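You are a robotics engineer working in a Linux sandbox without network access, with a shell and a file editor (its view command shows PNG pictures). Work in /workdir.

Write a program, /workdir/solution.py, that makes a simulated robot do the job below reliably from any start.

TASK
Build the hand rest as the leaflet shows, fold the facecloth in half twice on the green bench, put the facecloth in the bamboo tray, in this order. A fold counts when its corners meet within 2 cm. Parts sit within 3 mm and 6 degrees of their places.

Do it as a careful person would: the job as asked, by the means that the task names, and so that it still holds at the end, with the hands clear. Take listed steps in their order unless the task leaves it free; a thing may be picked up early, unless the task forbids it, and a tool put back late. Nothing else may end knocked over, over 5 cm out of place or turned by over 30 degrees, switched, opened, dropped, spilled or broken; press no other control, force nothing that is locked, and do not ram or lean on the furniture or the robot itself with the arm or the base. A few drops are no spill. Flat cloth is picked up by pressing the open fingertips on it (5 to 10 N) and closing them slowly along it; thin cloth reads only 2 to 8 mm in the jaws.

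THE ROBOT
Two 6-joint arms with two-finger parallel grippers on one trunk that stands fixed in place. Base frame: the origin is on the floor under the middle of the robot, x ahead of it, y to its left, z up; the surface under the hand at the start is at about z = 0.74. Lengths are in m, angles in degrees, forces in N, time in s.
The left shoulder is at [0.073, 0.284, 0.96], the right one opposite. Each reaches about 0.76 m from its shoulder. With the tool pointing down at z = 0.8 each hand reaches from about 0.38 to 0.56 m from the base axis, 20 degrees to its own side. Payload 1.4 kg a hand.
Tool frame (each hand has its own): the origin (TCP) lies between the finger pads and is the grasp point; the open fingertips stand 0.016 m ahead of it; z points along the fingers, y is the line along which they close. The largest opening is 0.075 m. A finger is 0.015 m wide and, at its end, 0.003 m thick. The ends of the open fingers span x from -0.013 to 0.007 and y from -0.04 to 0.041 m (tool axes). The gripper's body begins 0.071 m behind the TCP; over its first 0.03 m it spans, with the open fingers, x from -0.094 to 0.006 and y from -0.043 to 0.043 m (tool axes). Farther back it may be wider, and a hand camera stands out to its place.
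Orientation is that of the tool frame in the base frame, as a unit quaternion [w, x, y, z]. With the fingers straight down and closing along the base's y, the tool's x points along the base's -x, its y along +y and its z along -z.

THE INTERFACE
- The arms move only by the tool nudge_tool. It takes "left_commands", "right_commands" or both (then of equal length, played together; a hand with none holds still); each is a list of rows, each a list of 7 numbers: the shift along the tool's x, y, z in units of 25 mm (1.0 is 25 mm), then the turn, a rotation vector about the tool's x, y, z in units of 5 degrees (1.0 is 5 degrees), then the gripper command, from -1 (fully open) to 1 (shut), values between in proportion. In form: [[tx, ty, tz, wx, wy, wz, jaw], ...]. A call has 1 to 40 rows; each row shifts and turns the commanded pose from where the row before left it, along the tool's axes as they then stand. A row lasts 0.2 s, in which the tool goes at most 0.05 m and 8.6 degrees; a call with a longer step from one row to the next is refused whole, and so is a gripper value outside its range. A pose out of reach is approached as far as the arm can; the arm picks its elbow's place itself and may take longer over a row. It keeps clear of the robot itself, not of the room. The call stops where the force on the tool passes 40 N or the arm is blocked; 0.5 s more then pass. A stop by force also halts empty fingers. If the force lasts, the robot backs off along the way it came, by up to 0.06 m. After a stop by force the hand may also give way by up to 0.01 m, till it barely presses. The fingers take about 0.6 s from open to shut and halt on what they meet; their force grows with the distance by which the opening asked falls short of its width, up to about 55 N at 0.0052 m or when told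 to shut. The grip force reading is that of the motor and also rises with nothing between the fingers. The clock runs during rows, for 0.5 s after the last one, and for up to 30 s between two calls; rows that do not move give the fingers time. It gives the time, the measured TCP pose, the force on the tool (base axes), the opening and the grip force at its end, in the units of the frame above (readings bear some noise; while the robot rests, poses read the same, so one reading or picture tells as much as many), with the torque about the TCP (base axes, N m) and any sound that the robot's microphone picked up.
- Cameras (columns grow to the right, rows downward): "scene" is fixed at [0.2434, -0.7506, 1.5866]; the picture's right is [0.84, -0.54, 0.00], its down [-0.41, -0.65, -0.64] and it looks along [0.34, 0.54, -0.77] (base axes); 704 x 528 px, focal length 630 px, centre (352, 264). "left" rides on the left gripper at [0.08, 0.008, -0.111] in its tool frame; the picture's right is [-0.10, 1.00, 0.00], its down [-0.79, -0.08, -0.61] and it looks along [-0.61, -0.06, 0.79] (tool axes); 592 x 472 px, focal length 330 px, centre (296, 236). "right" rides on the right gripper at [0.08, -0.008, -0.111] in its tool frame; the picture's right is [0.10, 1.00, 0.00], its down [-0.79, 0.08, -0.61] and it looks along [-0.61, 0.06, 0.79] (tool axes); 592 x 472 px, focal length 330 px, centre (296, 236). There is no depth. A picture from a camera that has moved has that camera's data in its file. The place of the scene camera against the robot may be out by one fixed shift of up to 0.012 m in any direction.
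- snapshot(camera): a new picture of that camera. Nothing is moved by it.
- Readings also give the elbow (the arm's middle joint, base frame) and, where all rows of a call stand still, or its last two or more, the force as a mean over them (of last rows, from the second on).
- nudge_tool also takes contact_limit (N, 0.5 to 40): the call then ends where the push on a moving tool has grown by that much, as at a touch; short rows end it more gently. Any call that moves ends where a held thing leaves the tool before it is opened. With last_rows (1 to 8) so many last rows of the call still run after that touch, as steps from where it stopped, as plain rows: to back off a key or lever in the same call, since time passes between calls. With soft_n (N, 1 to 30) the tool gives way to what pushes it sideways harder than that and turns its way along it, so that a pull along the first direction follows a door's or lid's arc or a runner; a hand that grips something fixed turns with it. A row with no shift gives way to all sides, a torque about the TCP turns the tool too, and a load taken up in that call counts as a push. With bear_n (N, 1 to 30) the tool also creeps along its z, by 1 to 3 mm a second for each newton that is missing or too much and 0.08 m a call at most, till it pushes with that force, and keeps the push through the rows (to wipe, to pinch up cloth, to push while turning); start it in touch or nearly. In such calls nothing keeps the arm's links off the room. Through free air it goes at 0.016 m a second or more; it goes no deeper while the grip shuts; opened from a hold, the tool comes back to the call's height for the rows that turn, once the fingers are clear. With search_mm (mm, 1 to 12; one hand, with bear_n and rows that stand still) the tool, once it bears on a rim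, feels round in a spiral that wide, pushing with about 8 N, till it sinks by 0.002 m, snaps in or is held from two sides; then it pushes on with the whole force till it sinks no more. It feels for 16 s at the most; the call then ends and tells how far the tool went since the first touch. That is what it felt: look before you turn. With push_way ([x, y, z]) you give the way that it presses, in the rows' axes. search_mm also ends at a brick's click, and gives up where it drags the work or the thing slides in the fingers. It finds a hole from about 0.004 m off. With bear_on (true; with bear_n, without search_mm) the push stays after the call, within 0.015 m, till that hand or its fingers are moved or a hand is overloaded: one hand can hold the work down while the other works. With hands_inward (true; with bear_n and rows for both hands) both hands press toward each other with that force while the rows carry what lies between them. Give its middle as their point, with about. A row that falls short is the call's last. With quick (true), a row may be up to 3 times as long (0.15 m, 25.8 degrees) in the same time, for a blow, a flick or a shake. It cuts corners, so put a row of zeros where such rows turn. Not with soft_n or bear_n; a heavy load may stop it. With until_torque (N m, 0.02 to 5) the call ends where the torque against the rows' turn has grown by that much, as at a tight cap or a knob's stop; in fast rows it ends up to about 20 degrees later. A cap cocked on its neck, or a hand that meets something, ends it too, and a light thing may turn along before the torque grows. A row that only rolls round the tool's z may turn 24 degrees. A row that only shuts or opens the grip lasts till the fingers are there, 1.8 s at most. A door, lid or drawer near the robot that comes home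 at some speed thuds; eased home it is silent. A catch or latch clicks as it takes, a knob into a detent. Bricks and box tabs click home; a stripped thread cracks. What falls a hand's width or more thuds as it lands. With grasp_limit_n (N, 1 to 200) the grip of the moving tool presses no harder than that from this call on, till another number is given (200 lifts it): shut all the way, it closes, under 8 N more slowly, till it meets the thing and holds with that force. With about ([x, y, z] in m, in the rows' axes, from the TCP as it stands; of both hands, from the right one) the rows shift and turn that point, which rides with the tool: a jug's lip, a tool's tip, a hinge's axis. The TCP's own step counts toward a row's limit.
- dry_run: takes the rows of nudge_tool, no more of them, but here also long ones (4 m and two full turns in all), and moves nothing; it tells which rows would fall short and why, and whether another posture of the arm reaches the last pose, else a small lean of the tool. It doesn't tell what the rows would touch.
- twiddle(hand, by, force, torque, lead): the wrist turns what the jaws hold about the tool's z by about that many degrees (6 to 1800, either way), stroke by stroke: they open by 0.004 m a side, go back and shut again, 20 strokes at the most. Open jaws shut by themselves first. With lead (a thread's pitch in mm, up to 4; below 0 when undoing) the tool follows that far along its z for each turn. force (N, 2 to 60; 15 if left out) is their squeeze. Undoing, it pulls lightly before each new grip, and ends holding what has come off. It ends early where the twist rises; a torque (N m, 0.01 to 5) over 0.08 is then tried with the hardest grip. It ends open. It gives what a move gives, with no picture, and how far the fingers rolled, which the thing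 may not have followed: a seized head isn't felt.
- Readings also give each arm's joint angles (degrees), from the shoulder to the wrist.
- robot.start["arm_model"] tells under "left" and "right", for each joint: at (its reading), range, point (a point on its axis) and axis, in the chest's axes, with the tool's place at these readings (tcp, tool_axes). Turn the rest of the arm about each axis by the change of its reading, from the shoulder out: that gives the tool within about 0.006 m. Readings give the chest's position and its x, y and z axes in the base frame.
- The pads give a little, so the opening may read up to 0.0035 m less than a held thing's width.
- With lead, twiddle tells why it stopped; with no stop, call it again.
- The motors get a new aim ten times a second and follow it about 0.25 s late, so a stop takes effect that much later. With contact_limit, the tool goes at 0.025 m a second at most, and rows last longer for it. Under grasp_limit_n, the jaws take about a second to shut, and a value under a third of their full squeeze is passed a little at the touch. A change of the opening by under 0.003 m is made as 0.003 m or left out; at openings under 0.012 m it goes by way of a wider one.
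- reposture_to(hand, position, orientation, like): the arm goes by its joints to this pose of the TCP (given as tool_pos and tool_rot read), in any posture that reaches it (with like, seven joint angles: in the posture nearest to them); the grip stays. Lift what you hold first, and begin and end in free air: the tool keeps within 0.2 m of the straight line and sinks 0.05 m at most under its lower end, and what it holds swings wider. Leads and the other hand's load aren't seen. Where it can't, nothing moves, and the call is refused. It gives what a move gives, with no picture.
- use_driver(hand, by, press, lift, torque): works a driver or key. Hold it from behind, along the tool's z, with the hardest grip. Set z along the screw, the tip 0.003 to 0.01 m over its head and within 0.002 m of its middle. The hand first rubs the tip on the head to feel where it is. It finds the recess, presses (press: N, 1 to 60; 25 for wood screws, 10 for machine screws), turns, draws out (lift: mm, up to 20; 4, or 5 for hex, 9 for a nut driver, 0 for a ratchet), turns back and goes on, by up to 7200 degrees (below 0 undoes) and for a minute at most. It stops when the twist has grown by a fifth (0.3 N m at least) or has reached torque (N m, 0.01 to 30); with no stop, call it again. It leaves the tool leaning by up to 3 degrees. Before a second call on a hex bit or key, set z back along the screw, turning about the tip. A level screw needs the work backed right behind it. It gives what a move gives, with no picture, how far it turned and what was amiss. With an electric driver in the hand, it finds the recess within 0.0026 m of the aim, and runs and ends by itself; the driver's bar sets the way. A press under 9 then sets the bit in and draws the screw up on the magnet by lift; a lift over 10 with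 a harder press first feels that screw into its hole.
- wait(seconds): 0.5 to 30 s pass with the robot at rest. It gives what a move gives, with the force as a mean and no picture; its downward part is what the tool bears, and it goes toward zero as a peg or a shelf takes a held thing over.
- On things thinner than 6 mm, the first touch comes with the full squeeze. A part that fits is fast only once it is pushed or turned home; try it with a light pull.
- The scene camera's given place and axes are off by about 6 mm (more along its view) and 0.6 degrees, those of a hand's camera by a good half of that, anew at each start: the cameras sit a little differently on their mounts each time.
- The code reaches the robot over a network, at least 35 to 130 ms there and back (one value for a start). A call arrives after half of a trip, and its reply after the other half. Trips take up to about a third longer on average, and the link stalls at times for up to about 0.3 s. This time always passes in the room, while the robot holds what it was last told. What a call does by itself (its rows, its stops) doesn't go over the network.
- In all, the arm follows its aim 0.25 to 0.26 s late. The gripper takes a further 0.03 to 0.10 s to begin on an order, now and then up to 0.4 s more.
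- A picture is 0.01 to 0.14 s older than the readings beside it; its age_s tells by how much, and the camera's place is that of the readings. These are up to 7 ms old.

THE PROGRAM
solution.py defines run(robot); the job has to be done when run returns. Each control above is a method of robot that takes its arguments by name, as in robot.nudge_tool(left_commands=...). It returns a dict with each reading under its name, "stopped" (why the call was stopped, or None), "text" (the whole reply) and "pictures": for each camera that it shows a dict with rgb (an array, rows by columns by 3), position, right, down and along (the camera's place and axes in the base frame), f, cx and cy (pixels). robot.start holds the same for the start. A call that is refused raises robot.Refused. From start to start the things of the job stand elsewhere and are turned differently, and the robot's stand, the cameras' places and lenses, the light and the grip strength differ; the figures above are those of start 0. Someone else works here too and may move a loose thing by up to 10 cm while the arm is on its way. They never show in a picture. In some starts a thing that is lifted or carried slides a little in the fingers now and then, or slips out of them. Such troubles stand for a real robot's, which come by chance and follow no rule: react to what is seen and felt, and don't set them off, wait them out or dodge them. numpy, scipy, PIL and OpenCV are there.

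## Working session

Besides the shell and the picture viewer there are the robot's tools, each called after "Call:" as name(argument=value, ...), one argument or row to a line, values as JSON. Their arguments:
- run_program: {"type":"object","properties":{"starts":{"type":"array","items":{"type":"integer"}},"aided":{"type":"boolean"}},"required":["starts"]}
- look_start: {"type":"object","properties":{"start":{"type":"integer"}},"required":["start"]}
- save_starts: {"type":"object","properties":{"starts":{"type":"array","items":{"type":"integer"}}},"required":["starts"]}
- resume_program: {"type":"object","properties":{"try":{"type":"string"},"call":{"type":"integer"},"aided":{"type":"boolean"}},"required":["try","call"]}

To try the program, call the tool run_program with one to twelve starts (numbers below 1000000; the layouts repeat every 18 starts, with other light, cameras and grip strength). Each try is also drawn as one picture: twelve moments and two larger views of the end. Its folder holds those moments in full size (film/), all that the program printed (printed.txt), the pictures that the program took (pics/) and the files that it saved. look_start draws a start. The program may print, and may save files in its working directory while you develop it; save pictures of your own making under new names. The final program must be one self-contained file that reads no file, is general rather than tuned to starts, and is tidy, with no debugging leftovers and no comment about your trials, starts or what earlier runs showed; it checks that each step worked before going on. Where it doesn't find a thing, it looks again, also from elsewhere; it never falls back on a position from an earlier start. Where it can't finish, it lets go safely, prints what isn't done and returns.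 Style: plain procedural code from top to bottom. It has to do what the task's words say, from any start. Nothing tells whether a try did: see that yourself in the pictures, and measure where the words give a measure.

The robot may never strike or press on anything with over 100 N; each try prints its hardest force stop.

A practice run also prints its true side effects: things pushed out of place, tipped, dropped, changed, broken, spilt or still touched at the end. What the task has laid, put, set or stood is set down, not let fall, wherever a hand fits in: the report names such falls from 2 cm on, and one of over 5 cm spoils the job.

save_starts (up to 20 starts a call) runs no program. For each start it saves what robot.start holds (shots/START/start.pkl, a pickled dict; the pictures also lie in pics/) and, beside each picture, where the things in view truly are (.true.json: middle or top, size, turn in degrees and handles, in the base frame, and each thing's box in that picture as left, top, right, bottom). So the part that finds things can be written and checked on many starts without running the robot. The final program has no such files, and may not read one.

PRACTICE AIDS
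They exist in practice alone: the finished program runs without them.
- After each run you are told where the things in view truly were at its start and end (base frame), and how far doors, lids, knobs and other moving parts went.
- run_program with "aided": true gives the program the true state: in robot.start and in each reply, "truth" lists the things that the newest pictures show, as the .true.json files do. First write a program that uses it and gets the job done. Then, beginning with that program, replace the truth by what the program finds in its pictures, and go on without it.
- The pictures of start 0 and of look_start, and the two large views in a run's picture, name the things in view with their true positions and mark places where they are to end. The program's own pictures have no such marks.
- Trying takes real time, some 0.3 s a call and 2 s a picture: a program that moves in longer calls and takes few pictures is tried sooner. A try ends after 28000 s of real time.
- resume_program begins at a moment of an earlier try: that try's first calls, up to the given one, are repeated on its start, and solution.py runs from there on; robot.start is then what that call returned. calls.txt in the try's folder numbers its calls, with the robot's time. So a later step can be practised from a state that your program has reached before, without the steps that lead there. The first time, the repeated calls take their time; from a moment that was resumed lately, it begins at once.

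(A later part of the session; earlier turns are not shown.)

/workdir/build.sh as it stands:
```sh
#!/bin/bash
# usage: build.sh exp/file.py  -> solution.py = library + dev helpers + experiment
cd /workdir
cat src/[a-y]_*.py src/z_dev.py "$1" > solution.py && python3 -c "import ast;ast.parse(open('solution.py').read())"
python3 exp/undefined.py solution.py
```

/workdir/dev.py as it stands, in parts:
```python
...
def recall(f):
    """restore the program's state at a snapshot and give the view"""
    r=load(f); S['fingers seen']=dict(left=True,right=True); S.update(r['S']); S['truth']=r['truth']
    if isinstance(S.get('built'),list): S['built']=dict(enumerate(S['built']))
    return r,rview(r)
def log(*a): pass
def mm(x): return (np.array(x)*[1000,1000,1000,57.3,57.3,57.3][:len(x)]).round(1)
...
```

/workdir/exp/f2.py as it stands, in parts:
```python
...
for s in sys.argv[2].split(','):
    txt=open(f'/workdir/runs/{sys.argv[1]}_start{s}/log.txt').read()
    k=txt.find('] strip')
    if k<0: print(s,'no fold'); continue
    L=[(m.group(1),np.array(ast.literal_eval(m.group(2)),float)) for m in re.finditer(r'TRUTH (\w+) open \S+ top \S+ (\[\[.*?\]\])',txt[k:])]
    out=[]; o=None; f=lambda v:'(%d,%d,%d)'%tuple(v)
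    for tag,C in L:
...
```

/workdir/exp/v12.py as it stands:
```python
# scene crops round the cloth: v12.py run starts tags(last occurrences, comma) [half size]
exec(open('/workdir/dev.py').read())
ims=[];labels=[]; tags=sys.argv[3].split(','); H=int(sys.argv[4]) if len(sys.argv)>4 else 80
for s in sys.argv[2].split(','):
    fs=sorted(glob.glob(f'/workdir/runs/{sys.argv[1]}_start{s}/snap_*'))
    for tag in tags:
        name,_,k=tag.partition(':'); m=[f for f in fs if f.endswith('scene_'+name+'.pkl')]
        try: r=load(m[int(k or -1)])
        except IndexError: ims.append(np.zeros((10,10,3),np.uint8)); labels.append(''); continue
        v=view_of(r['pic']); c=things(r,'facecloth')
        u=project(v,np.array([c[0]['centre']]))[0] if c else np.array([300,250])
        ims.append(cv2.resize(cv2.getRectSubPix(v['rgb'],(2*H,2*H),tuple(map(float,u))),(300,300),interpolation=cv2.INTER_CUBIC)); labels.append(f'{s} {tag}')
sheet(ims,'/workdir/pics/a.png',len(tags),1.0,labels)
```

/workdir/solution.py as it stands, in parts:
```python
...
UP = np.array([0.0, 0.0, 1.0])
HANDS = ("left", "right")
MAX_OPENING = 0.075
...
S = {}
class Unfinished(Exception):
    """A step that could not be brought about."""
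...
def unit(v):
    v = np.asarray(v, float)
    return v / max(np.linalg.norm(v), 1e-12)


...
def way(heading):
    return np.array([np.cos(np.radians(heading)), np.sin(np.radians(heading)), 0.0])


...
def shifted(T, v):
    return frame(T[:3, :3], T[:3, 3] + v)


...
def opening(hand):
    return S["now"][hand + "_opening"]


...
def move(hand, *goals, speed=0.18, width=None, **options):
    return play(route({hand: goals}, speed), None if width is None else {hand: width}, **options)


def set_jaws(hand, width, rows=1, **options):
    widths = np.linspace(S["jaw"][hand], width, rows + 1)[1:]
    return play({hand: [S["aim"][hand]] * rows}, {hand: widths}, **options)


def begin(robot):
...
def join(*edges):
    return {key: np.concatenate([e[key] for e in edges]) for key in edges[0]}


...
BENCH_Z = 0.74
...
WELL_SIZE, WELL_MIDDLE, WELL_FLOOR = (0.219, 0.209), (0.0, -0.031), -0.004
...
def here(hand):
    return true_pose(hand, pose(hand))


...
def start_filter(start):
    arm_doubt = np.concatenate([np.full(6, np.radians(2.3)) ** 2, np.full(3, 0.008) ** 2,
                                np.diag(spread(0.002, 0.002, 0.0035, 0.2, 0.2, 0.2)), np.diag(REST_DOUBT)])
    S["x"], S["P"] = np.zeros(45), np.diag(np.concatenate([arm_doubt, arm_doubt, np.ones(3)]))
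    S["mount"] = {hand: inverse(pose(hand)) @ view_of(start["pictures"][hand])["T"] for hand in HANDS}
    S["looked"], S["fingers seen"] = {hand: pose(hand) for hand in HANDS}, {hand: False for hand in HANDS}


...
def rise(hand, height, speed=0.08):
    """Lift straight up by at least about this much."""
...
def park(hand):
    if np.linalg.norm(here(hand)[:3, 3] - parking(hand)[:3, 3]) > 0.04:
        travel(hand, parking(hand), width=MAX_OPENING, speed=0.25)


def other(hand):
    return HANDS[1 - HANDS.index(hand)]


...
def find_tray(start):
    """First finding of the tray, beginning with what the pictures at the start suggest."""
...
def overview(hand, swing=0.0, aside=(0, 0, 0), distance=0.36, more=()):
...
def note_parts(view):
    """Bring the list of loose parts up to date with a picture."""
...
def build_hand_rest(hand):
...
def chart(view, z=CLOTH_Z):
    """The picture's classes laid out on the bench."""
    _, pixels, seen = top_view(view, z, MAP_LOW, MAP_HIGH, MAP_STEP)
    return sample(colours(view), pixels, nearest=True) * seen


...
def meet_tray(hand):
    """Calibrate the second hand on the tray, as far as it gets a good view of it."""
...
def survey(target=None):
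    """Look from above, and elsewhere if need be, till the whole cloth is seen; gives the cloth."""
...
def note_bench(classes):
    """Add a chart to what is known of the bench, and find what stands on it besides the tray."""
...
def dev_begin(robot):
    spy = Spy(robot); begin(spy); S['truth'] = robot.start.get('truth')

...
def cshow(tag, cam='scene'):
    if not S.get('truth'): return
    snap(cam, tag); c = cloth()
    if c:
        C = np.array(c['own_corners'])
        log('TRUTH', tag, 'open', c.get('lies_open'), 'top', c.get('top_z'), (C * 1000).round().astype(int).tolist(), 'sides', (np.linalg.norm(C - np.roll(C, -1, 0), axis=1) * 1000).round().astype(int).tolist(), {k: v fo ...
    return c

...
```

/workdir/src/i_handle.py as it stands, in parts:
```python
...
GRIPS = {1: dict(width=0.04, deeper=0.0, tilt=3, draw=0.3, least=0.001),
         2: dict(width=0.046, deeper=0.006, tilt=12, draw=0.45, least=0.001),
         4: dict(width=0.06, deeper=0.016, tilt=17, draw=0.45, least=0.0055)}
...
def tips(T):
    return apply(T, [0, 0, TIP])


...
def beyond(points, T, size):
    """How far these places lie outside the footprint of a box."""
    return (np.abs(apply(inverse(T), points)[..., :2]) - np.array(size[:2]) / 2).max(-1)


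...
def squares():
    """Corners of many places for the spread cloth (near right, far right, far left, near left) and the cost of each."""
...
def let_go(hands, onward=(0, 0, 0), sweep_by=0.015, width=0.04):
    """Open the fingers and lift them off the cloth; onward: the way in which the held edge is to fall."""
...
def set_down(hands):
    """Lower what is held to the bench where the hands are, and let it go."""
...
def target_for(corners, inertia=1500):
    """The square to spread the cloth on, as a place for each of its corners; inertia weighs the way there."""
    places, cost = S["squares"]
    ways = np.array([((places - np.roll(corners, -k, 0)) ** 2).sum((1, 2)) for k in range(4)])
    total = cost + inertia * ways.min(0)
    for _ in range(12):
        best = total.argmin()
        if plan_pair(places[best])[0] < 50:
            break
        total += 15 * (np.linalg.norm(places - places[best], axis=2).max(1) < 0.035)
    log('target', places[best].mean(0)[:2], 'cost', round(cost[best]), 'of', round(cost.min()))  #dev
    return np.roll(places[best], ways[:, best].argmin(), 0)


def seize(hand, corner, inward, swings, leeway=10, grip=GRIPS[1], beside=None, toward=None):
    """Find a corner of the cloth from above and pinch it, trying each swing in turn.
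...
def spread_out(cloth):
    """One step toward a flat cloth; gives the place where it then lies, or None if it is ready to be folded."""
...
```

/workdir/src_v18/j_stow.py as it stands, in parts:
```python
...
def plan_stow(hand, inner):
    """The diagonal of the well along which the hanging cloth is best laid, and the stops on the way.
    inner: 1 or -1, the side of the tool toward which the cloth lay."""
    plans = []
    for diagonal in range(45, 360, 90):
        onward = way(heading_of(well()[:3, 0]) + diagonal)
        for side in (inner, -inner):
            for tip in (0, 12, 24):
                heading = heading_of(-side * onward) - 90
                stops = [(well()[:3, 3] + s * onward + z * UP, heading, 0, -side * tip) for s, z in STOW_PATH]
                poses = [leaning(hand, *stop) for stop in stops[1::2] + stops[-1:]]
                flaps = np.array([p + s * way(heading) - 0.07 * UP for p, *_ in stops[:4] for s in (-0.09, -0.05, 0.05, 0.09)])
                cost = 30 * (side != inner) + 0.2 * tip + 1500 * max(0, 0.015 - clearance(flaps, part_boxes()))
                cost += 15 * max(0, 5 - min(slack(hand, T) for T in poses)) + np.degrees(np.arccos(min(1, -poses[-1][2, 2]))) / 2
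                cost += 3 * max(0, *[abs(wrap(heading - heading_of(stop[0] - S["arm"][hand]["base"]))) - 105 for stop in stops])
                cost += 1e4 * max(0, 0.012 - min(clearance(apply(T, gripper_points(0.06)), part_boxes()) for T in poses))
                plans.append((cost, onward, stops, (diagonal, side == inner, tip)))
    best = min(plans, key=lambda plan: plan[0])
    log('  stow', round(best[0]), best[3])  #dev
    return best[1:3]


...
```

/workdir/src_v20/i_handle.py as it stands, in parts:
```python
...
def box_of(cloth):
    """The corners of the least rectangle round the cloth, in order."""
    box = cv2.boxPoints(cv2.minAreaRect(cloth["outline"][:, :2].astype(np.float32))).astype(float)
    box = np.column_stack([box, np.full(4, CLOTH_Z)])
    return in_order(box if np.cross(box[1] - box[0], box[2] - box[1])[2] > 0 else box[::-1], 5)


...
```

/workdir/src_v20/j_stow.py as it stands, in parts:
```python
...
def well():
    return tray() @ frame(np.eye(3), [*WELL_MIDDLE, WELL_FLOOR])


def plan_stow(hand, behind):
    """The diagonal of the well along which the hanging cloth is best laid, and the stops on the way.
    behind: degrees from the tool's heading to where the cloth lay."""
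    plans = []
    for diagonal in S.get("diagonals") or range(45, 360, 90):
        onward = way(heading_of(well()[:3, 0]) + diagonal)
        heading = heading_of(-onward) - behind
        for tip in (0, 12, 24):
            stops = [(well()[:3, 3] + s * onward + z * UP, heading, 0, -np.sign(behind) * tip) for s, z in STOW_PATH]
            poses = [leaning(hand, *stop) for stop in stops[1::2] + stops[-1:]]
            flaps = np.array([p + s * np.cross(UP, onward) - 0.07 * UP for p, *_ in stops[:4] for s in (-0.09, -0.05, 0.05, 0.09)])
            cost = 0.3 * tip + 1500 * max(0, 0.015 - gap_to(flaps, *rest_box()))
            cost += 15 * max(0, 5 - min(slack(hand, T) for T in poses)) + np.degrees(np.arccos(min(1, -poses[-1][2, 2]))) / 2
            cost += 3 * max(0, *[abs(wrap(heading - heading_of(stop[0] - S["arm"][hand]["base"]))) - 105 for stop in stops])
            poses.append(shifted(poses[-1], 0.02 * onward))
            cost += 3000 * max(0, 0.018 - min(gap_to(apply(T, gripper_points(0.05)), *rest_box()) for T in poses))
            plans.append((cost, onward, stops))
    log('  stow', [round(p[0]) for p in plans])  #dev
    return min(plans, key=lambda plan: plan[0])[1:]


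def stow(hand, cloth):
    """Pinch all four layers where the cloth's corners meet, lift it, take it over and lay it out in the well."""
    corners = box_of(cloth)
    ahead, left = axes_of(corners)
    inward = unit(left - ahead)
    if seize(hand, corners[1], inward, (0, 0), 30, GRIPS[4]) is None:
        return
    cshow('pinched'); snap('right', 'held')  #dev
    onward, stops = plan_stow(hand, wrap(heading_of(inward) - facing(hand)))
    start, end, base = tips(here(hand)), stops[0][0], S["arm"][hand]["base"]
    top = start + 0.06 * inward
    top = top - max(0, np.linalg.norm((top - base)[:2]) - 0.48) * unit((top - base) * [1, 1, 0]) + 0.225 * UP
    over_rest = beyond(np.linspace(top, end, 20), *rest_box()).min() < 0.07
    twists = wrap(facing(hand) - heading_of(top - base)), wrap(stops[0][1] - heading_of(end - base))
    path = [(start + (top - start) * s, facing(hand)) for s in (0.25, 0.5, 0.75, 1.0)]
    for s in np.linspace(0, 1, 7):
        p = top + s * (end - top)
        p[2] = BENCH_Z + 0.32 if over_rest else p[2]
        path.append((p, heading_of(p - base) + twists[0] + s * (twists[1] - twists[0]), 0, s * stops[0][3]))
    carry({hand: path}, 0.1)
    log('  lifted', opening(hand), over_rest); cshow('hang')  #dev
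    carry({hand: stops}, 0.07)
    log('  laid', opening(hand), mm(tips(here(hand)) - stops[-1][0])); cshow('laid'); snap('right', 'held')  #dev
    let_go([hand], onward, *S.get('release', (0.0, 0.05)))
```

```bash
cd /workdir; python3 - <<'E'
p='src/j_stow.py'; s=open(p).read()
s=s.replace('for diagonal in S.get("diagonals") or range(45, 360, 90):','for diagonal in range(45, 360, 90):')
s=s.replace('''    inward = unit(left - ahead)
    if seize(hand, corners[1], inward, (0, 0), 30, GRIPS[4]) is None:
        return
''','''    inward = unit(left + ahead)
    if seize(hand, corners[0], inward, (0, 0), 30, GRIPS[4]) is None:
        return cloth["middle"]
''').replace("let_go([hand], onward, *S.get('release', (0.0, 0.05)))","let_go([hand], onward, 0.0, 0.05)\n    return well()[:3, 3]").replace('lay it out in the well."""\n    corners','lay it out in the well;\n    gives where it then lies."""\n    corners')
open(p,'w').write(s)
E
cat > src/k_job.py <<'E'


# ---------------------------------------------------------------- the job

def folds_in(cloth):
    """1 if the cloth lies as a neat strip, 2 if as a neat packet, else 0."""
    corners = box_of(cloth)
    short, long = np.sort(np.linalg.norm(corners[:2] - corners[1:3], axis=1))
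    log('BOX', mm([short, long]), round(cloth['area'] / (short * long), 2))  #dev
    if 0.13 < short < 0.18 and cloth["area"] > 0.84 * short * long:
        return 2 if long < 0.19 else int(0.275 < long < 0.33)
    return 0


def in_well(cloth):
    return beyond(cloth["outline"], well(), WELL_SIZE).max() < 0.012


def fold_twice(cloth):
    """Spread the cloth and fold it, step by step as it is then seen to lie; gives the folded cloth."""
    folds = 0
    for _ in range(16):
        cshow('state')  #dev
        where = None if folds else spread_out(cloth)
        if where is None:
            cloth = survey((second_fold if folds else first_fold)(cloth))
            cshow('folded')  #dev
            folds = folds_in(cloth)
            if not folds and S.get('hurry'): break  #dev
        else:
            cloth = survey(where)
        if folds == 2:
            return cloth
    raise Unfinished("the folds did not come out right")


def put_in_tray(hand, cloth):
    for _ in range(4):
        park(other(hand))
        overview(hand)
        cloth = survey(stow(hand, cloth))
        cshow('stowed'); log('OUT', mm([beyond(cloth["outline"], well(), WELL_SIZE).max()]))  #dev
        if folds_in(cloth) != 2:
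            raise Unfinished("the facecloth fell open")
        if in_well(cloth):
            return
    raise Unfinished("the facecloth does not lie in the well")


def clear_hands():
    """Set down whatever is held and take both hands out of the way."""
    set_down([hand for hand in HANDS if S["jaw"][hand] == 0 and 0.001 < opening(hand) < 0.015])
    for hand in HANDS:
        if S["jaw"][hand] == 0 and opening(hand) > 0.015:
            move(hand, shifted(S["aim"][hand], (BENCH_Z - tips(here(hand))[2]) * UP), speed=0.025, contact_limit=6)
            set_jaws(hand, min(opening(hand) + 0.014, MAX_OPENING), 3)
            rise(hand, 0.06)
        park(hand)


def run(robot):
    begin(robot)
    dev_begin(robot); S['hurry'] = True  #dev
    start_filter(robot.start)
    S.update(loose=[], built={}, bamboo={}, bench=0, cloth=None, pulls=0)
    to_do = ["build the hand rest", "fold the facecloth twice", "put the facecloth in the tray"]
    try:
        view = find_tray(robot.start)
        hand = view["hand"]
        note_parts(view)
        note_bench(chart(view))
        build_hand_rest(hand)
        to_do.pop(0)
        park(hand)
        meet_tray(other(hand))
        cloth = fold_twice(survey())
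        to_do.pop(0)
        put_in_tray(hand, cloth)
        to_do.pop(0)
    except (Unfinished, robot.Refused) as reason:
        print("Not done: %s (%s)." % (", ".join(to_do), reason))
        log('FAILED', reason)  #dev
    except Exception:  #dev
        import traceback; log('FAILED', traceback.format_exc()[-700:])  #dev
    clear_hands()
    cshow('end')  #dev
E
python3 - <<'E'
p='/workdir/src/i_handle.py'; s=open(p).read()
s=s.replace('places, cost = S["squares"]','places, cost = squares()')
open(p,'w').write(s)
E
echo > exp/none.py; ./build.sh exp/none.py; python3 exp/undefined.py solution.py x; python3 - <<'E'
exec(open('/workdir/dev.py').read())
import time
recall(sorted(glob.glob('/workdir/runs/034_start0/snap_*state*'))[-1]); t=time.time(); squares(); print(time.time()-t)
E
```

```text
unused ['HOLE_WIDTH', 'POCKET_SIZE', 'box_log', 'least_squares', 'next_params', 'os', 'prepare', 'run', 'sharp_corner', 'time', 'vlog']
0.09261560440063477
```

Call:
run_program(
  starts=[36,37,38,39,40,41,44,47,48,50,51,52],
  aided=true,
)

```text
start 36: the program ran to its end; ended at 671 s after 385 calls; force stops 1, the hardest at 40 N; side effects: none; picture: runs/035_start36/film.png
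truly, at the start (base frame, m): walnut bridge middle [0.446, -0.419, 0.756], turned 155.0 degrees; brass leg middle [0.553, -0.315, 0.782], turned -26.0 degrees; brass leg middle [0.472, -0.275, 0.782], turned -26.0 degrees; wrist cushion middle [0.531, -0.375, 0.759], turned 152.0 degrees; wrist cushion middle [0.429, -0.325, 0.759], turned 156.0 degrees; facecloth middle [0.479, 0.192, 0.755], its own corners [[0.428, 0.248, 0.743], [0.363, 0.136, 0.752], [0.596, 0.139, 0.743], [0.561, 0.337, 0.746]], 48% lying open; green bench top [0.577, -0.053, 0.74], turned -90.0 degrees; bamboo tray top [0.471, -0.369, 0.747], turned 154.0 degrees; bamboo tray middle [0.457, -0.397, 0.751], turned 154.0 degrees
truly, at the end (base frame, m): walnut bridge middle [0.408, -0.496, 0.816], turned 154.0 degrees; brass leg middle [0.345, -0.466, 0.782], turned -91.0 degrees; brass leg middle [0.471, -0.527, 0.782], turned 14.0 degrees; wrist cushion middle [0.362, -0.473, 0.832], turned 154.0 degrees; wrist cushion middle [0.453, -0.519, 0.832], turned 154.0 degrees; facecloth middle [0.472, -0.341, 0.769], its own corners [[0.474, -0.355, 0.75], [0.519, -0.441, 0.77], [0.504, -0.415, 0.76], [0.496, -0.46, 0.759]], 28% lying open; green bench top [0.577, -0.053, 0.74], turned -90.0 degrees; bamboo tray top [0.471, -0.369, 0.747], turned 154.0 degrees; bamboo tray middle [0.457, -0.397, 0.751], turned 154.0 degrees
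Not done: put the facecloth in the tray (the facecloth fell open).

start 37: the program ran to its end; ended at 623 s after 349 calls; force stops 0; side effects: none; picture: runs/035_start37/film.png
truly, at the start (base frame, m): walnut bridge middle [0.42, -0.159, 0.756], turned 22.0 degrees; brass leg middle [0.424, -0.308, 0.782], turned -159.0 degrees; brass leg middle [0.508, -0.276, 0.782], turned -159.0 degrees; wrist cushion middle [0.394, -0.251, 0.759], turned 19.0 degrees; wrist cushion middle [0.501, -0.21, 0.759], turned 23.0 degrees; facecloth middle [0.492, 0.267, 0.756], its own corners [[0.464, 0.291, 0.743], [0.378, 0.243, 0.75], [0.595, 0.233, 0.743], [0.546, 0.401, 0.745]], 43% lying open; green bench top [0.527, 0.047, 0.74], turned -90.0 degrees; bamboo tray top [0.44, -0.211, 0.747], turned 21.0 degrees; bamboo tray middle [0.429, -0.182, 0.751], turned 21.0 degrees
truly, at the end (base frame, m): walnut bridge middle [0.388, -0.078, 0.816], turned 21.0 degrees; brass leg middle [0.323, -0.104, 0.782], turned 114.0 degrees; brass leg middle [0.454, -0.053, 0.782], turned 173.0 degrees; wrist cushion middle [0.34, -0.096, 0.832], turned 21.0 degrees; wrist cushion middle [0.436, -0.06, 0.832], turned 21.0 degrees; facecloth middle [0.293, 0.188, 0.753], its own corners [[0.177, 0.133, 0.743], [0.253, 0.117, 0.758], [0.244, 0.132, 0.768], [0.217, 0.13, 0.743]], 33% lying open; green bench top [0.527, 0.047, 0.74], turned -90.0 degrees; bamboo tray top [0.44, -0.211, 0.747], turned 21.0 degrees; bamboo tray middle [0.429, -0.182, 0.751], turned 21.0 degrees
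truly, parts that move: light switch rocker turns from -7 (shut) to 7 (open) degrees: 7 at the start, 7 to 7 on the way, 7 at the end
Not done: fold the facecloth twice, put the facecloth in the tray (the folds did not come out right).

start 38: the program ran to its end; ended at 305 s after 180 calls; force stops 1, the hardest at 40 N; side effects: none; picture: runs/035_start38/film.png
truly, at the start (base frame, m): walnut bridge middle [0.461, -0.262, 0.756], turned 87.0 degrees; brass leg middle [0.598, -0.322, 0.782], turned -94.0 degrees; brass leg middle [0.605, -0.232, 0.782], turned -94.0 degrees; wrist cushion middle [0.534, -0.324, 0.759], turned 84.0 degrees; wrist cushion middle [0.542, -0.211, 0.759], turned 88.0 degrees; facecloth middle [0.556, 0.329, 0.754], its own corners [[0.496, 0.405, 0.743], [0.434, 0.289, 0.753], [0.672, 0.252, 0.743], [0.67, 0.454, 0.746]], 51% lying open; green bench top [0.627, 0.097, 0.74], turned -90.0 degrees; bamboo tray top [0.517, -0.266, 0.747], turned 86.0 degrees; bamboo tray middle [0.486, -0.264, 0.751], turned 86.0 degrees
truly, at the end (base frame, m): walnut bridge middle [0.375, -0.256, 0.816], turned 86.0 degrees; brass leg middle [0.37, -0.326, 0.782], turned -110.0 degrees; wrist cushion middle [0.534, -0.324, 0.759], turned 84.0 degrees; wrist cushion middle [0.371, -0.306, 0.832], turned 86.0 degrees; facecloth middle [0.556, 0.329, 0.754], its own corners [[0.496, 0.405, 0.743], [0.434, 0.289, 0.753], [0.672, 0.252, 0.743], [0.67, 0.454, 0.746]], 51% lying open; green bench top [0.627, 0.097, 0.74], turned -90.0 degrees; bamboo tray top [0.517, -0.266, 0.747], turned 86.0 degrees; bamboo tray middle [0.486, -0.264, 0.751], turned 86.0 degrees
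Not done: build the hand rest, fold the facecloth twice, put the facecloth in the tray (the hand rest is not complete).

start 39: the program ran to its end; ended at 521 s after 312 calls; force stops 0; side effects: none; picture: runs/035_start39/film.png
truly, at the start (base frame, m): walnut bridge middle [0.46, -0.277, 0.756], turned 173.0 degrees; brass leg middle [0.528, -0.144, 0.782], turned -8.0 degrees; brass leg middle [0.439, -0.132, 0.782], turned -8.0 degrees; wrist cushion middle [0.526, -0.209, 0.759], turned 170.0 degrees; wrist cushion middle [0.413, -0.193, 0.759], turned 174.0 degrees; facecloth middle [0.455, 0.153, 0.756], its own corners [[0.399, 0.205, 0.743], [0.347, 0.086, 0.753], [0.584, 0.103, 0.743], [0.496, 0.302, 0.746]], 45% lying open; green bench top [0.528, -0.003, 0.74], turned -90.0 degrees; bamboo tray top [0.467, -0.222, 0.747], turned 172.0 degrees; bamboo tray middle [0.463, -0.252, 0.751], turned 172.0 degrees
truly, at the end (base frame, m): walnut bridge middle [0.448, -0.363, 0.816], turned 172.0 degrees; brass leg middle [0.379, -0.353, 0.782], turned -53.0 degrees; brass leg middle [0.518, -0.372, 0.782], turned 36.0 degrees; wrist cushion middle [0.397, -0.356, 0.832], turned 172.0 degrees; wrist cushion middle [0.498, -0.37, 0.832], turned 172.0 degrees; facecloth middle [0.382, 0.069, 0.752], its own corners [[0.346, -0.027, 0.743], [0.297, 0.019, 0.75], [0.312, 0.026, 0.75], [0.295, 0.011, 0.743]], 31% lying open; green bench top [0.528, -0.003, 0.74], turned -90.0 degrees; bamboo tray top [0.467, -0.222, 0.747], turned 172.0 degrees; bamboo tray middle [0.463, -0.252, 0.751], turned 172.0 degrees
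Not done: fold the facecloth twice, put the facecloth in the tray (the folds did not come out right).

start 40: the program ran to its end; ended at 569 s after 337 calls; force stops 0; side effects: none; picture: runs/035_start40/film.png
truly, at the start (base frame, m): walnut bridge middle [0.353, -0.201, 0.756], turned 8.0 degrees; brass leg middle [0.321, -0.347, 0.782], turned -173.0 degrees; brass leg middle [0.41, -0.336, 0.782], turned -173.0 degrees; wrist cushion middle [0.306, -0.285, 0.759], turned 5.0 degrees; wrist cushion middle [0.419, -0.271, 0.759], turned 9.0 degrees; facecloth middle [0.444, 0.223, 0.755], its own corners [[0.404, 0.282, 0.743], [0.324, 0.183, 0.752], [0.549, 0.159, 0.743], [0.55, 0.353, 0.746]], 48% lying open; green bench top [0.527, 0.047, 0.74], turned -90.0 degrees; bamboo tray top [0.36, -0.257, 0.747], turned 7.0 degrees; bamboo tray middle [0.356, -0.226, 0.751], turned 7.0 degrees
truly, at the end (base frame, m): walnut bridge middle [0.342, -0.116, 0.816], turned 7.0 degrees; brass leg middle [0.273, -0.124, 0.782], turned -142.0 degrees; brass leg middle [0.412, -0.107, 0.782], turned 117.0 degrees; wrist cushion middle [0.292, -0.121, 0.832], turned 7.0 degrees; wrist cushion middle [0.392, -0.109, 0.832], turned 7.0 degrees; facecloth middle [0.385, -0.248, 0.763], its own corners [[0.409, -0.262, 0.75], [0.325, -0.329, 0.772], [0.324, -0.35, 0.76], [0.303, -0.336, 0.75]], 30% lying open; green bench top [0.527, 0.047, 0.74], turned -90.0 degrees; bamboo tray top [0.36, -0.257, 0.747], turned 7.0 degrees; bamboo tray middle [0.356, -0.226, 0.751], turned 7.0 degrees
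truly, parts that move: light switch rocker turns from -7 (shut) to 7 (open) degrees: 7 at the start, 7 to 7 on the way, 7 at the end
Not done: put the facecloth in the tray (the facecloth fell open).

start 41: the program ran to its end; ended at 729 s after 425 calls; force stops 1, the hardest at 40 N; side effects: none; picture: runs/035_start41/film.png
truly, at the start (base frame, m): walnut bridge middle [0.429, -0.225, 0.756], turned -25.0 degrees; brass leg middle [0.322, -0.329, 0.782], turned 154.0 degrees; brass leg middle [0.403, -0.369, 0.782], turned 154.0 degrees; wrist cushion middle [0.344, -0.269, 0.759], turned -28.0 degrees; wrist cushion middle [0.446, -0.319, 0.759], turned -24.0 degrees; facecloth middle [0.455, 0.301, 0.755], its own corners [[0.412, 0.362, 0.743], [0.335, 0.263, 0.753], [0.56, 0.239, 0.743], [0.562, 0.43, 0.746]], 49% lying open; green bench top [0.577, 0.097, 0.74], turned -90.0 degrees; bamboo tray top [0.404, -0.275, 0.747], turned -26.0 degrees; bamboo tray middle [0.417, -0.247, 0.751], turned -26.0 degrees
truly, at the end (base frame, m): walnut bridge middle [0.465, -0.147, 0.816], turned -26.0 degrees; brass leg middle [0.529, -0.178, 0.782], turned 155.0 degrees; wrist cushion middle [0.419, -0.124, 0.832], turned -26.0 degrees; wrist cushion middle [0.511, -0.169, 0.832], turned -26.0 degrees; facecloth middle [0.442, -0.276, 0.766], its own corners [[0.323, -0.303, 0.762], [0.336, -0.332, 0.761], [0.337, -0.308, 0.765], [0.465, -0.301, 0.75]], 30% lying open; green bench top [0.577, 0.097, 0.74], turned -90.0 degrees; bamboo tray top [0.404, -0.275, 0.747], turned -26.0 degrees; bamboo tray middle [0.417, -0.247, 0.751], turned -26.0 degrees
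Not done: put the facecloth in the tray (the facecloth fell open).

start 44: the program ran to its end; ended at 521 s after 284 calls; force stops 0; side effects: none; picture: runs/035_start44/film.png
truly, at the start (base frame, m): walnut bridge middle [0.418, -0.187, 0.756], turned -96.0 degrees; brass leg middle [0.284, -0.12, 0.782], turned 83.0 degrees; brass leg middle [0.273, -0.209, 0.782], turned 83.0 degrees; wrist cushion middle [0.348, -0.121, 0.759], turned -99.0 degrees; wrist cushion middle [0.334, -0.234, 0.759], turned -95.0 degrees; facecloth middle [0.488, 0.209, 0.756], its own corners [[0.442, 0.292, 0.743], [0.362, 0.186, 0.757], [0.592, 0.112, 0.743], [0.598, 0.328, 0.746]], 47% lying open; green bench top [0.577, 0.047, 0.74], turned -90.0 degrees; bamboo tray top [0.362, -0.18, 0.747], turned -97.0 degrees; bamboo tray middle [0.393, -0.184, 0.751], turned -97.0 degrees
truly, at the end (base frame, m): walnut bridge middle [0.502, -0.198, 0.816], turned -97.0 degrees; brass leg middle [0.494, -0.267, 0.782], turned 116.0 degrees; brass leg middle [0.511, -0.128, 0.782], turned -6.0 degrees; wrist cushion middle [0.496, -0.249, 0.832], turned -97.0 degrees; wrist cushion middle [0.509, -0.147, 0.832], turned -98.0 degrees; facecloth middle [0.417, 0.165, 0.743], its own corners [[0.588, 0.285, 0.743], [0.532, -0.001, 0.747], [0.246, 0.047, 0.743], [0.298, 0.33, 0.743]], 100% lying open; green bench top [0.577, 0.047, 0.74], turned -90.0 degrees; bamboo tray middle [0.393, -0.184, 0.751], turned -97.0 degrees
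Not done: fold the facecloth twice, put the facecloth in the tray (the folds did not come out right).

start 47: the program ran to its end; ended at 396 s after 219 calls; force stops 0; side effects: rest leg is still touched; picture: runs/035_start47/film.png
truly, at the start (base frame, m): walnut bridge middle [0.304, -0.243, 0.756], turned 69.0 degrees; brass leg middle [0.417, -0.342, 0.782], turned -112.0 degrees; brass leg middle [0.45, -0.258, 0.782], turned -112.0 degrees; wrist cushion middle [0.355, -0.325, 0.759], turned 66.0 degrees; wrist cushion middle [0.397, -0.219, 0.759], turned 70.0 degrees; facecloth middle [0.372, 0.307, 0.755], its own corners [[0.302, 0.332, 0.743], [0.298, 0.205, 0.752], [0.494, 0.32, 0.743], [0.371, 0.47, 0.746]], 48% lying open; green bench top [0.477, 0.147, 0.74], turned -90.0 degrees; bamboo tray top [0.356, -0.264, 0.747], turned 68.0 degrees; bamboo tray middle [0.327, -0.253, 0.751], turned 68.0 degrees; hand rest leaflet middle [0.689, 0.003, 0.873], turned -95.0 degrees
truly, at the end (base frame, m): walnut bridge middle [0.305, -0.243, 0.756], turned 69.0 degrees; brass leg middle [0.099, -0.092, 0.152], turned -18.0 degrees; brass leg middle [0.231, -0.273, 0.774], turned 103.0 degrees; wrist cushion middle [0.355, -0.324, 0.759], turned 66.0 degrees; wrist cushion middle [0.398, -0.218, 0.759], turned 70.0 degrees; facecloth middle [0.372, 0.307, 0.755], its own corners [[0.302, 0.332, 0.743], [0.298, 0.205, 0.752], [0.494, 0.32, 0.743], [0.371, 0.47, 0.746]], 48% lying open; green bench top [0.477, 0.147, 0.74], turned -90.0 degrees; bamboo tray top [0.357, -0.263, 0.747], turned 68.0 degrees; bamboo tray middle [0.328, -0.252, 0.751], turned 68.0 degrees
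Not done: build the hand rest, fold the facecloth twice, put the facecloth in the tray (the hand rest is not complete).

start 48: the program ran to its end; ended at 526 s after 309 calls; force stops 0; side effects: none; picture: runs/035_start48/film.png
truly, at the start (base frame, m): walnut bridge middle [0.535, -0.262, 0.756], turned 2.0 degrees; brass leg middle [0.486, -0.403, 0.782], turned -179.0 degrees; brass leg middle [0.576, -0.402, 0.782], turned -179.0 degrees; wrist cushion middle [0.478, -0.339, 0.759], turned -1.0 degrees; wrist cushion middle [0.592, -0.338, 0.759], turned 3.0 degrees; facecloth middle [0.592, 0.169, 0.756], its own corners [[0.55, 0.234, 0.743], [0.471, 0.131, 0.751], [0.702, 0.104, 0.743], [0.695, 0.296, 0.746]], 48% lying open; green bench top [0.628, -0.003, 0.74], turned -90.0 degrees; bamboo tray top [0.535, -0.318, 0.747], turned 1.0 degrees; bamboo tray middle [0.535, -0.287, 0.751], turned 1.0 degrees
truly, at the end (base frame, m): walnut bridge middle [0.534, -0.176, 0.816], turned 1.0 degrees; brass leg middle [0.464, -0.176, 0.782], turned 104.0 degrees; brass leg middle [0.604, -0.175, 0.782], turned 149.0 degrees; wrist cushion middle [0.483, -0.176, 0.832], turned 1.0 degrees; wrist cushion middle [0.585, -0.175, 0.832], turned 0.0 degrees; facecloth middle [0.33, 0.051, 0.757], its own corners [[0.361, -0.014, 0.743], [0.322, -0.044, 0.76], [0.305, -0.038, 0.753], [0.329, -0.005, 0.743]], 24% lying open; green bench top [0.628, -0.003, 0.74], turned -90.0 degrees; bamboo tray top [0.535, -0.318, 0.747], turned 0.0 degrees; bamboo tray middle [0.535, -0.287, 0.751], turned 0.0 degrees
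Not done: fold the facecloth twice, put the facecloth in the tray (the folds did not come out right).

start 50: the program ran to its end; ended at 596 s after 348 calls; force stops 0; side effects: none; picture: runs/035_start50/film.png
truly, at the start (base frame, m): walnut bridge middle [0.494, -0.232, 0.756], turned 175.0 degrees; brass leg middle [0.559, -0.098, 0.782], turned -6.0 degrees; brass leg middle [0.47, -0.088, 0.782], turned -6.0 degrees; wrist cushion middle [0.559, -0.162, 0.759], turned 172.0 degrees; wrist cushion middle [0.446, -0.15, 0.759], turned 176.0 degrees; facecloth middle [0.527, 0.176, 0.755], its own corners [[0.461, 0.195, 0.743], [0.442, 0.087, 0.752], [0.649, 0.195, 0.743], [0.519, 0.343, 0.745]], 48% lying open; green bench top [0.628, -0.003, 0.74], turned -90.0 degrees; bamboo tray top [0.5, -0.177, 0.747], turned 174.0 degrees; bamboo tray middle [0.497, -0.207, 0.751], turned 174.0 degrees
truly, at the end (base frame, m): walnut bridge middle [0.484, -0.318, 0.816], turned 174.0 degrees; brass leg middle [0.415, -0.31, 0.782], turned -114.0 degrees; brass leg middle [0.554, -0.326, 0.782], turned 153.0 degrees; wrist cushion middle [0.432, -0.313, 0.832], turned 174.0 degrees; wrist cushion middle [0.534, -0.324, 0.832], turned 174.0 degrees; facecloth middle [0.484, -0.163, 0.769], its own corners [[0.555, -0.249, 0.77], [0.535, -0.258, 0.776], [0.525, -0.095, 0.755], [0.555, -0.249, 0.759]], 28% lying open; green bench top [0.628, -0.003, 0.74], turned -90.0 degrees; bamboo tray top [0.5, -0.177, 0.747], turned 174.0 degrees; bamboo tray middle [0.497, -0.208, 0.751], turned 174.0 degrees
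Not done: put the facecloth in the tray (the facecloth fell open).

start 51: the program ran to its end; ended at 887 s after 480 calls; force stops 0; side effects: none; picture: runs/035_start51/film.png
truly, at the start (base frame, m): walnut bridge middle [0.342, -0.323, 0.756], turned -151.0 degrees; brass leg middle [0.321, -0.174, 0.782], turned 28.0 degrees; brass leg middle [0.241, -0.216, 0.782], turned 28.0 degrees; wrist cushion middle [0.357, -0.228, 0.759], turned -154.0 degrees; wrist cushion middle [0.256, -0.281, 0.759], turned -150.0 degrees; facecloth middle [0.472, 0.189, 0.756], its own corners [[0.416, 0.235, 0.743], [0.364, 0.121, 0.757], [0.588, 0.155, 0.743], [0.527, 0.345, 0.746]], 46% lying open; green bench top [0.477, -0.003, 0.74], turned -90.0 degrees; bamboo tray top [0.316, -0.273, 0.747], turned -152.0 degrees; bamboo tray middle [0.33, -0.3, 0.751], turned -152.0 degrees; hand rest leaflet middle [0.669, -0.084, 0.873], turned -91.0 degrees
truly, at the end (base frame, m): walnut bridge middle [0.381, -0.399, 0.816], turned -152.0 degrees; brass leg middle [0.32, -0.431, 0.782], turned 61.0 degrees; brass leg middle [0.444, -0.367, 0.782], turned 30.0 degrees; wrist cushion middle [0.426, -0.375, 0.832], turned -153.0 degrees; wrist cushion middle [0.335, -0.422, 0.832], turned -152.0 degrees; facecloth middle [0.426, 0.22, 0.747], its own corners [[0.586, 0.18, 0.745], [0.33, 0.125, 0.751], [0.29, 0.141, 0.747], [0.567, 0.172, 0.754]], 52% lying open; green bench top [0.477, -0.003, 0.74], turned -90.0 degrees; bamboo tray top [0.316, -0.273, 0.747], turned -152.0 degrees; bamboo tray middle [0.33, -0.3, 0.751], turned -152.0 degrees
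Not done: fold the facecloth twice, put the facecloth in the tray (the folds did not come out right).

start 52: the program ran to its end; ended at 577 s after 348 calls; force stops 0; side effects: none; picture: runs/035_start52/film.png
truly, at the start (base frame, m): walnut bridge middle [0.487, -0.28, 0.756], turned 0.0 degrees; brass leg middle [0.434, -0.42, 0.782], turned 179.0 degrees; brass leg middle [0.524, -0.422, 0.782], turned 179.0 degrees; wrist cushion middle [0.429, -0.356, 0.759], turned -3.0 degrees; wrist cushion middle [0.542, -0.358, 0.759], turned 1.0 degrees; facecloth middle [0.58, 0.101, 0.755], its own corners [[0.522, 0.155, 0.743], [0.469, 0.034, 0.752], [0.7, 0.062, 0.743], [0.654, 0.25, 0.746]], 48% lying open; green bench top [0.577, -0.053, 0.74], turned -90.0 degrees; bamboo tray top [0.486, -0.336, 0.747], turned -1.0 degrees; bamboo tray middle [0.487, -0.305, 0.751], turned -1.0 degrees
truly, at the end (base frame, m): walnut bridge middle [0.489, -0.194, 0.816], turned -1.0 degrees; brass leg middle [0.42, -0.192, 0.782], turned 96.0 degrees; brass leg middle [0.559, -0.196, 0.782], turned -13.0 degrees; wrist cushion middle [0.438, -0.192, 0.832], turned -1.0 degrees; wrist cushion middle [0.54, -0.195, 0.832], turned -1.0 degrees; facecloth middle [0.358, 0.084, 0.751], its own corners [[0.338, -0.081, 0.743], [0.31, -0.016, 0.749], [0.475, 0.129, 0.745], [0.2, 0.138, 0.745]], 53% lying open; green bench top [0.577, -0.053, 0.74], turned -90.0 degrees; bamboo tray top [0.486, -0.336, 0.747], turned -1.0 degrees; bamboo tray middle [0.487, -0.305, 0.751], turned -1.0 degrees
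Not done: fold the facecloth twice, put the facecloth in the tray (the folds did not come out right).
```

```bash
cd /workdir; cat > exp/f9.py <<'E'
# corner offsets from the first fold on (hang-and-lay second fold): f9.py run starts
import re,sys,ast,numpy as np
for s in sys.argv[2].split(','):
    txt=open(f'/workdir/runs/{sys.argv[1]}_start{s}/log.txt').read()
    k=txt.find('] strip')
    if k<0: print(s,'no fold'); continue
    L=[(m.group(1),np.array(ast.literal_eval(m.group(2)),float)) for m in re.finditer(r'TRUTH (\w+) open \S+ top \S+ (\[\[.*?\]\])',txt[k:])]
    out=[]; o=None; f=lambda v:'(%d,%d,%d)'%tuple(v)
    for tag,C in L:
        if tag in('opened','end'): continue
        if tag=='state': out.append('|'); continue
        if o is None and tag=='hang':
            near=np.argsort(C[:,0]); n=sorted(near[:2],key=lambda i:C[i,2]); fa=sorted(near[2:],key=lambda i:C[i,2]); o=[n[0],n[1],fa[0],fa[1]]; continue
        if o is None: continue
        C=C[o]; D=np.linalg.norm(C[:,None,:2]-C[:,:2],axis=2)
        if tag in ('over','folded','stowed') and np.linalg.norm((C[0]+C[1]-C[2]-C[3])[:2])<300: out.append(tag[:4]+' '+f(C[3]-C[2])+f(C[1]-C[2])+f(C[0]-C[2])+'[%d]'%D.max())
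        elif tag=='folded' or '|' in out: out.append(tag[:4]+' N'+f(C[1]-C[0])+' F'+f(C[3]-C[2])+(' z%d'%(C[2,2]-740) if tag=='hang' else ''))
    print(s,' '.join(out))
E
python3 exp/f9.py 035 36,37,39,40,41,44,48,50,51,52 | cut -c1-600
```

```text
36 fold N(6,7,15) F(0,-3,7) | pinc N(-5,3,17) F(-3,-4,5) hang N(-1,2,17) F(26,-5,22) z10 laid N(0,2,18) F(39,-30,0) over (39,-25,0)(45,18,32)(47,17,14)[49] fold (35,-30,0)(29,14,27)(42,10,13)[46] pinc N(-16,2,23) F(14,-51,-11) hang N(-17,-16,21) F(52,-92,-203) z242 laid N(-15,-15,22) F(-9,85,-17) stow (-22,105,-9)(23,19,11)(8,45,1)[107]
37 fold N(-1,16,15) F(-2,-6,11) | pinc N(-1,7,4) F(-1,-5,12) hang N(-1,6,6) F(-1,6,15) z9 laid N(-1,6,7) F(40,10,0) over (40,5,0)(94,14,34)(94,8,27)[95] fold (40,-3,0)(67,-1,25)(76,-16,15)[77]
39 fold N(3,-12,4) F(-2,-24,5) | pinc N(-1,-4,-1) F(-1,-24,5) hang N(-1,-4,-1) F(35,-29,17) z24 laid N(-1,-5,-1) F(49,-40,0) over (49,-37,0)(27,12,13)(27,17,14)[61] fold (51,-38,0)(2,8,7)(17,15,7)[67]
40 fold N(5,12,6) F(1,0,7) | pinc N(-1,8,12) F(2,1,6) hang N(1,9,12) F(6,11,6) z15 laid N(1,8,12) F(32,-3,0) over (32,-5,-1)(34,15,28)(33,7,16)[37] fold (31,-8,0)(19,9,23)(19,-8,17)[32] pinc N(-7,11,3) F(5,-31,-9) hang N(-9,11,-3) F(-18,-105,-222) z316 laid N(-9,11,-4) F(83,54,-19) stow (106,74,0)(22,7,22)(21,-14,10)[129]
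41 fold N(0,21,3) F(-2,0,11) | pinc N(-6,17,15) F(-1,0,11) hang N(1,15,17) F(25,39,2) z23 laid N(1,16,17) F(19,30,0) over (21,29,0)(33,18,28)(32,3,11)[37] fold (21,29,0)(20,18,23)(21,-4,6)[35] stow (22,29,0)(17,11,18)(19,-9,9)[38] pinc N(-13,18,0) F(-1,7,-15) hang N(-4,20,-1) F(-49,-69,-250) z328 laid N(-6,22,-3) F(120,-2,-27) stow (142,2,-12)(14,-5,3)(13,-29,-1)[142]
44 
48 fold N(11,-14,7) F(5,-21,8) | pinc N(1,-16,19) F(5,-22,7) fold (32,-9,0)(-7,-39,17)(-24,-33,10)[60]
50 fold N(7,5,17) F(-1,-1,17) | pinc N(-3,4,18) F(-1,-1,15) fold N(-4,6,15) F(-1,-2,16) | pinc N(-5,9,21) F(0,-3,12) hang N(1,6,21) F(11,-9,24) z17 laid N(2,5,22) F(57,-28,0) over (59,-21,0)(29,17,44)(28,12,22)[62] fold (58,-22,0)(-7,26,23)(6,9,6)[80] pinc N(-14,7,16) F(31,-45,-9) hang N(-17,-12,9) F(101,-16,-229) z248 laid N(-17,-9,13) F(-16,132,-16) stow (-30,154,-4)(-20,-9,17)(0,0,11)[163]
51 fold N(-6,17,22) F(-12,-5,9) | fold N(-5,13,13) F(-12,-4,9) | fold N(-27,21,6) F(-12,-4,9) | fold N(-26,22,-9) F(-15,-7,10) | fold N(-46,22,-5) F(-16,-7,10) | fold N(-53,10,-7) F(-18,-8,9) | fold N(-38,17,-6) F(-19,-8,9) | fold N(-40,16,-4) F(-19,-8,9)
52 fold N(-3,6,5) F(-9,-1,5) | pinc N(5,9,7) F(-10,-2,4) hang N(87,-158,147) F(56,-84,46) z5 laid N(-18,-136,48) F(71,-94,-5) hang N(-44,-83,160) F(95,-137,42) z6 laid N(-41,-106,48) F(123,-168,-6) hang N(-18,-43,155) F(62,-197,50) z1 laid N(-75,-119,47) F(139,-218,-2) fold (138,-219,-2)(110,-154,4)(275,-9,0)[275]
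```

```bash
cd /workdir; rm -f pics/a.png; python3 exp/v12.py 035 36,37,39,40,48,52 pinched:1,hang:1,laid:1,over:1,folded:1 110
```

```text
(no output)
```

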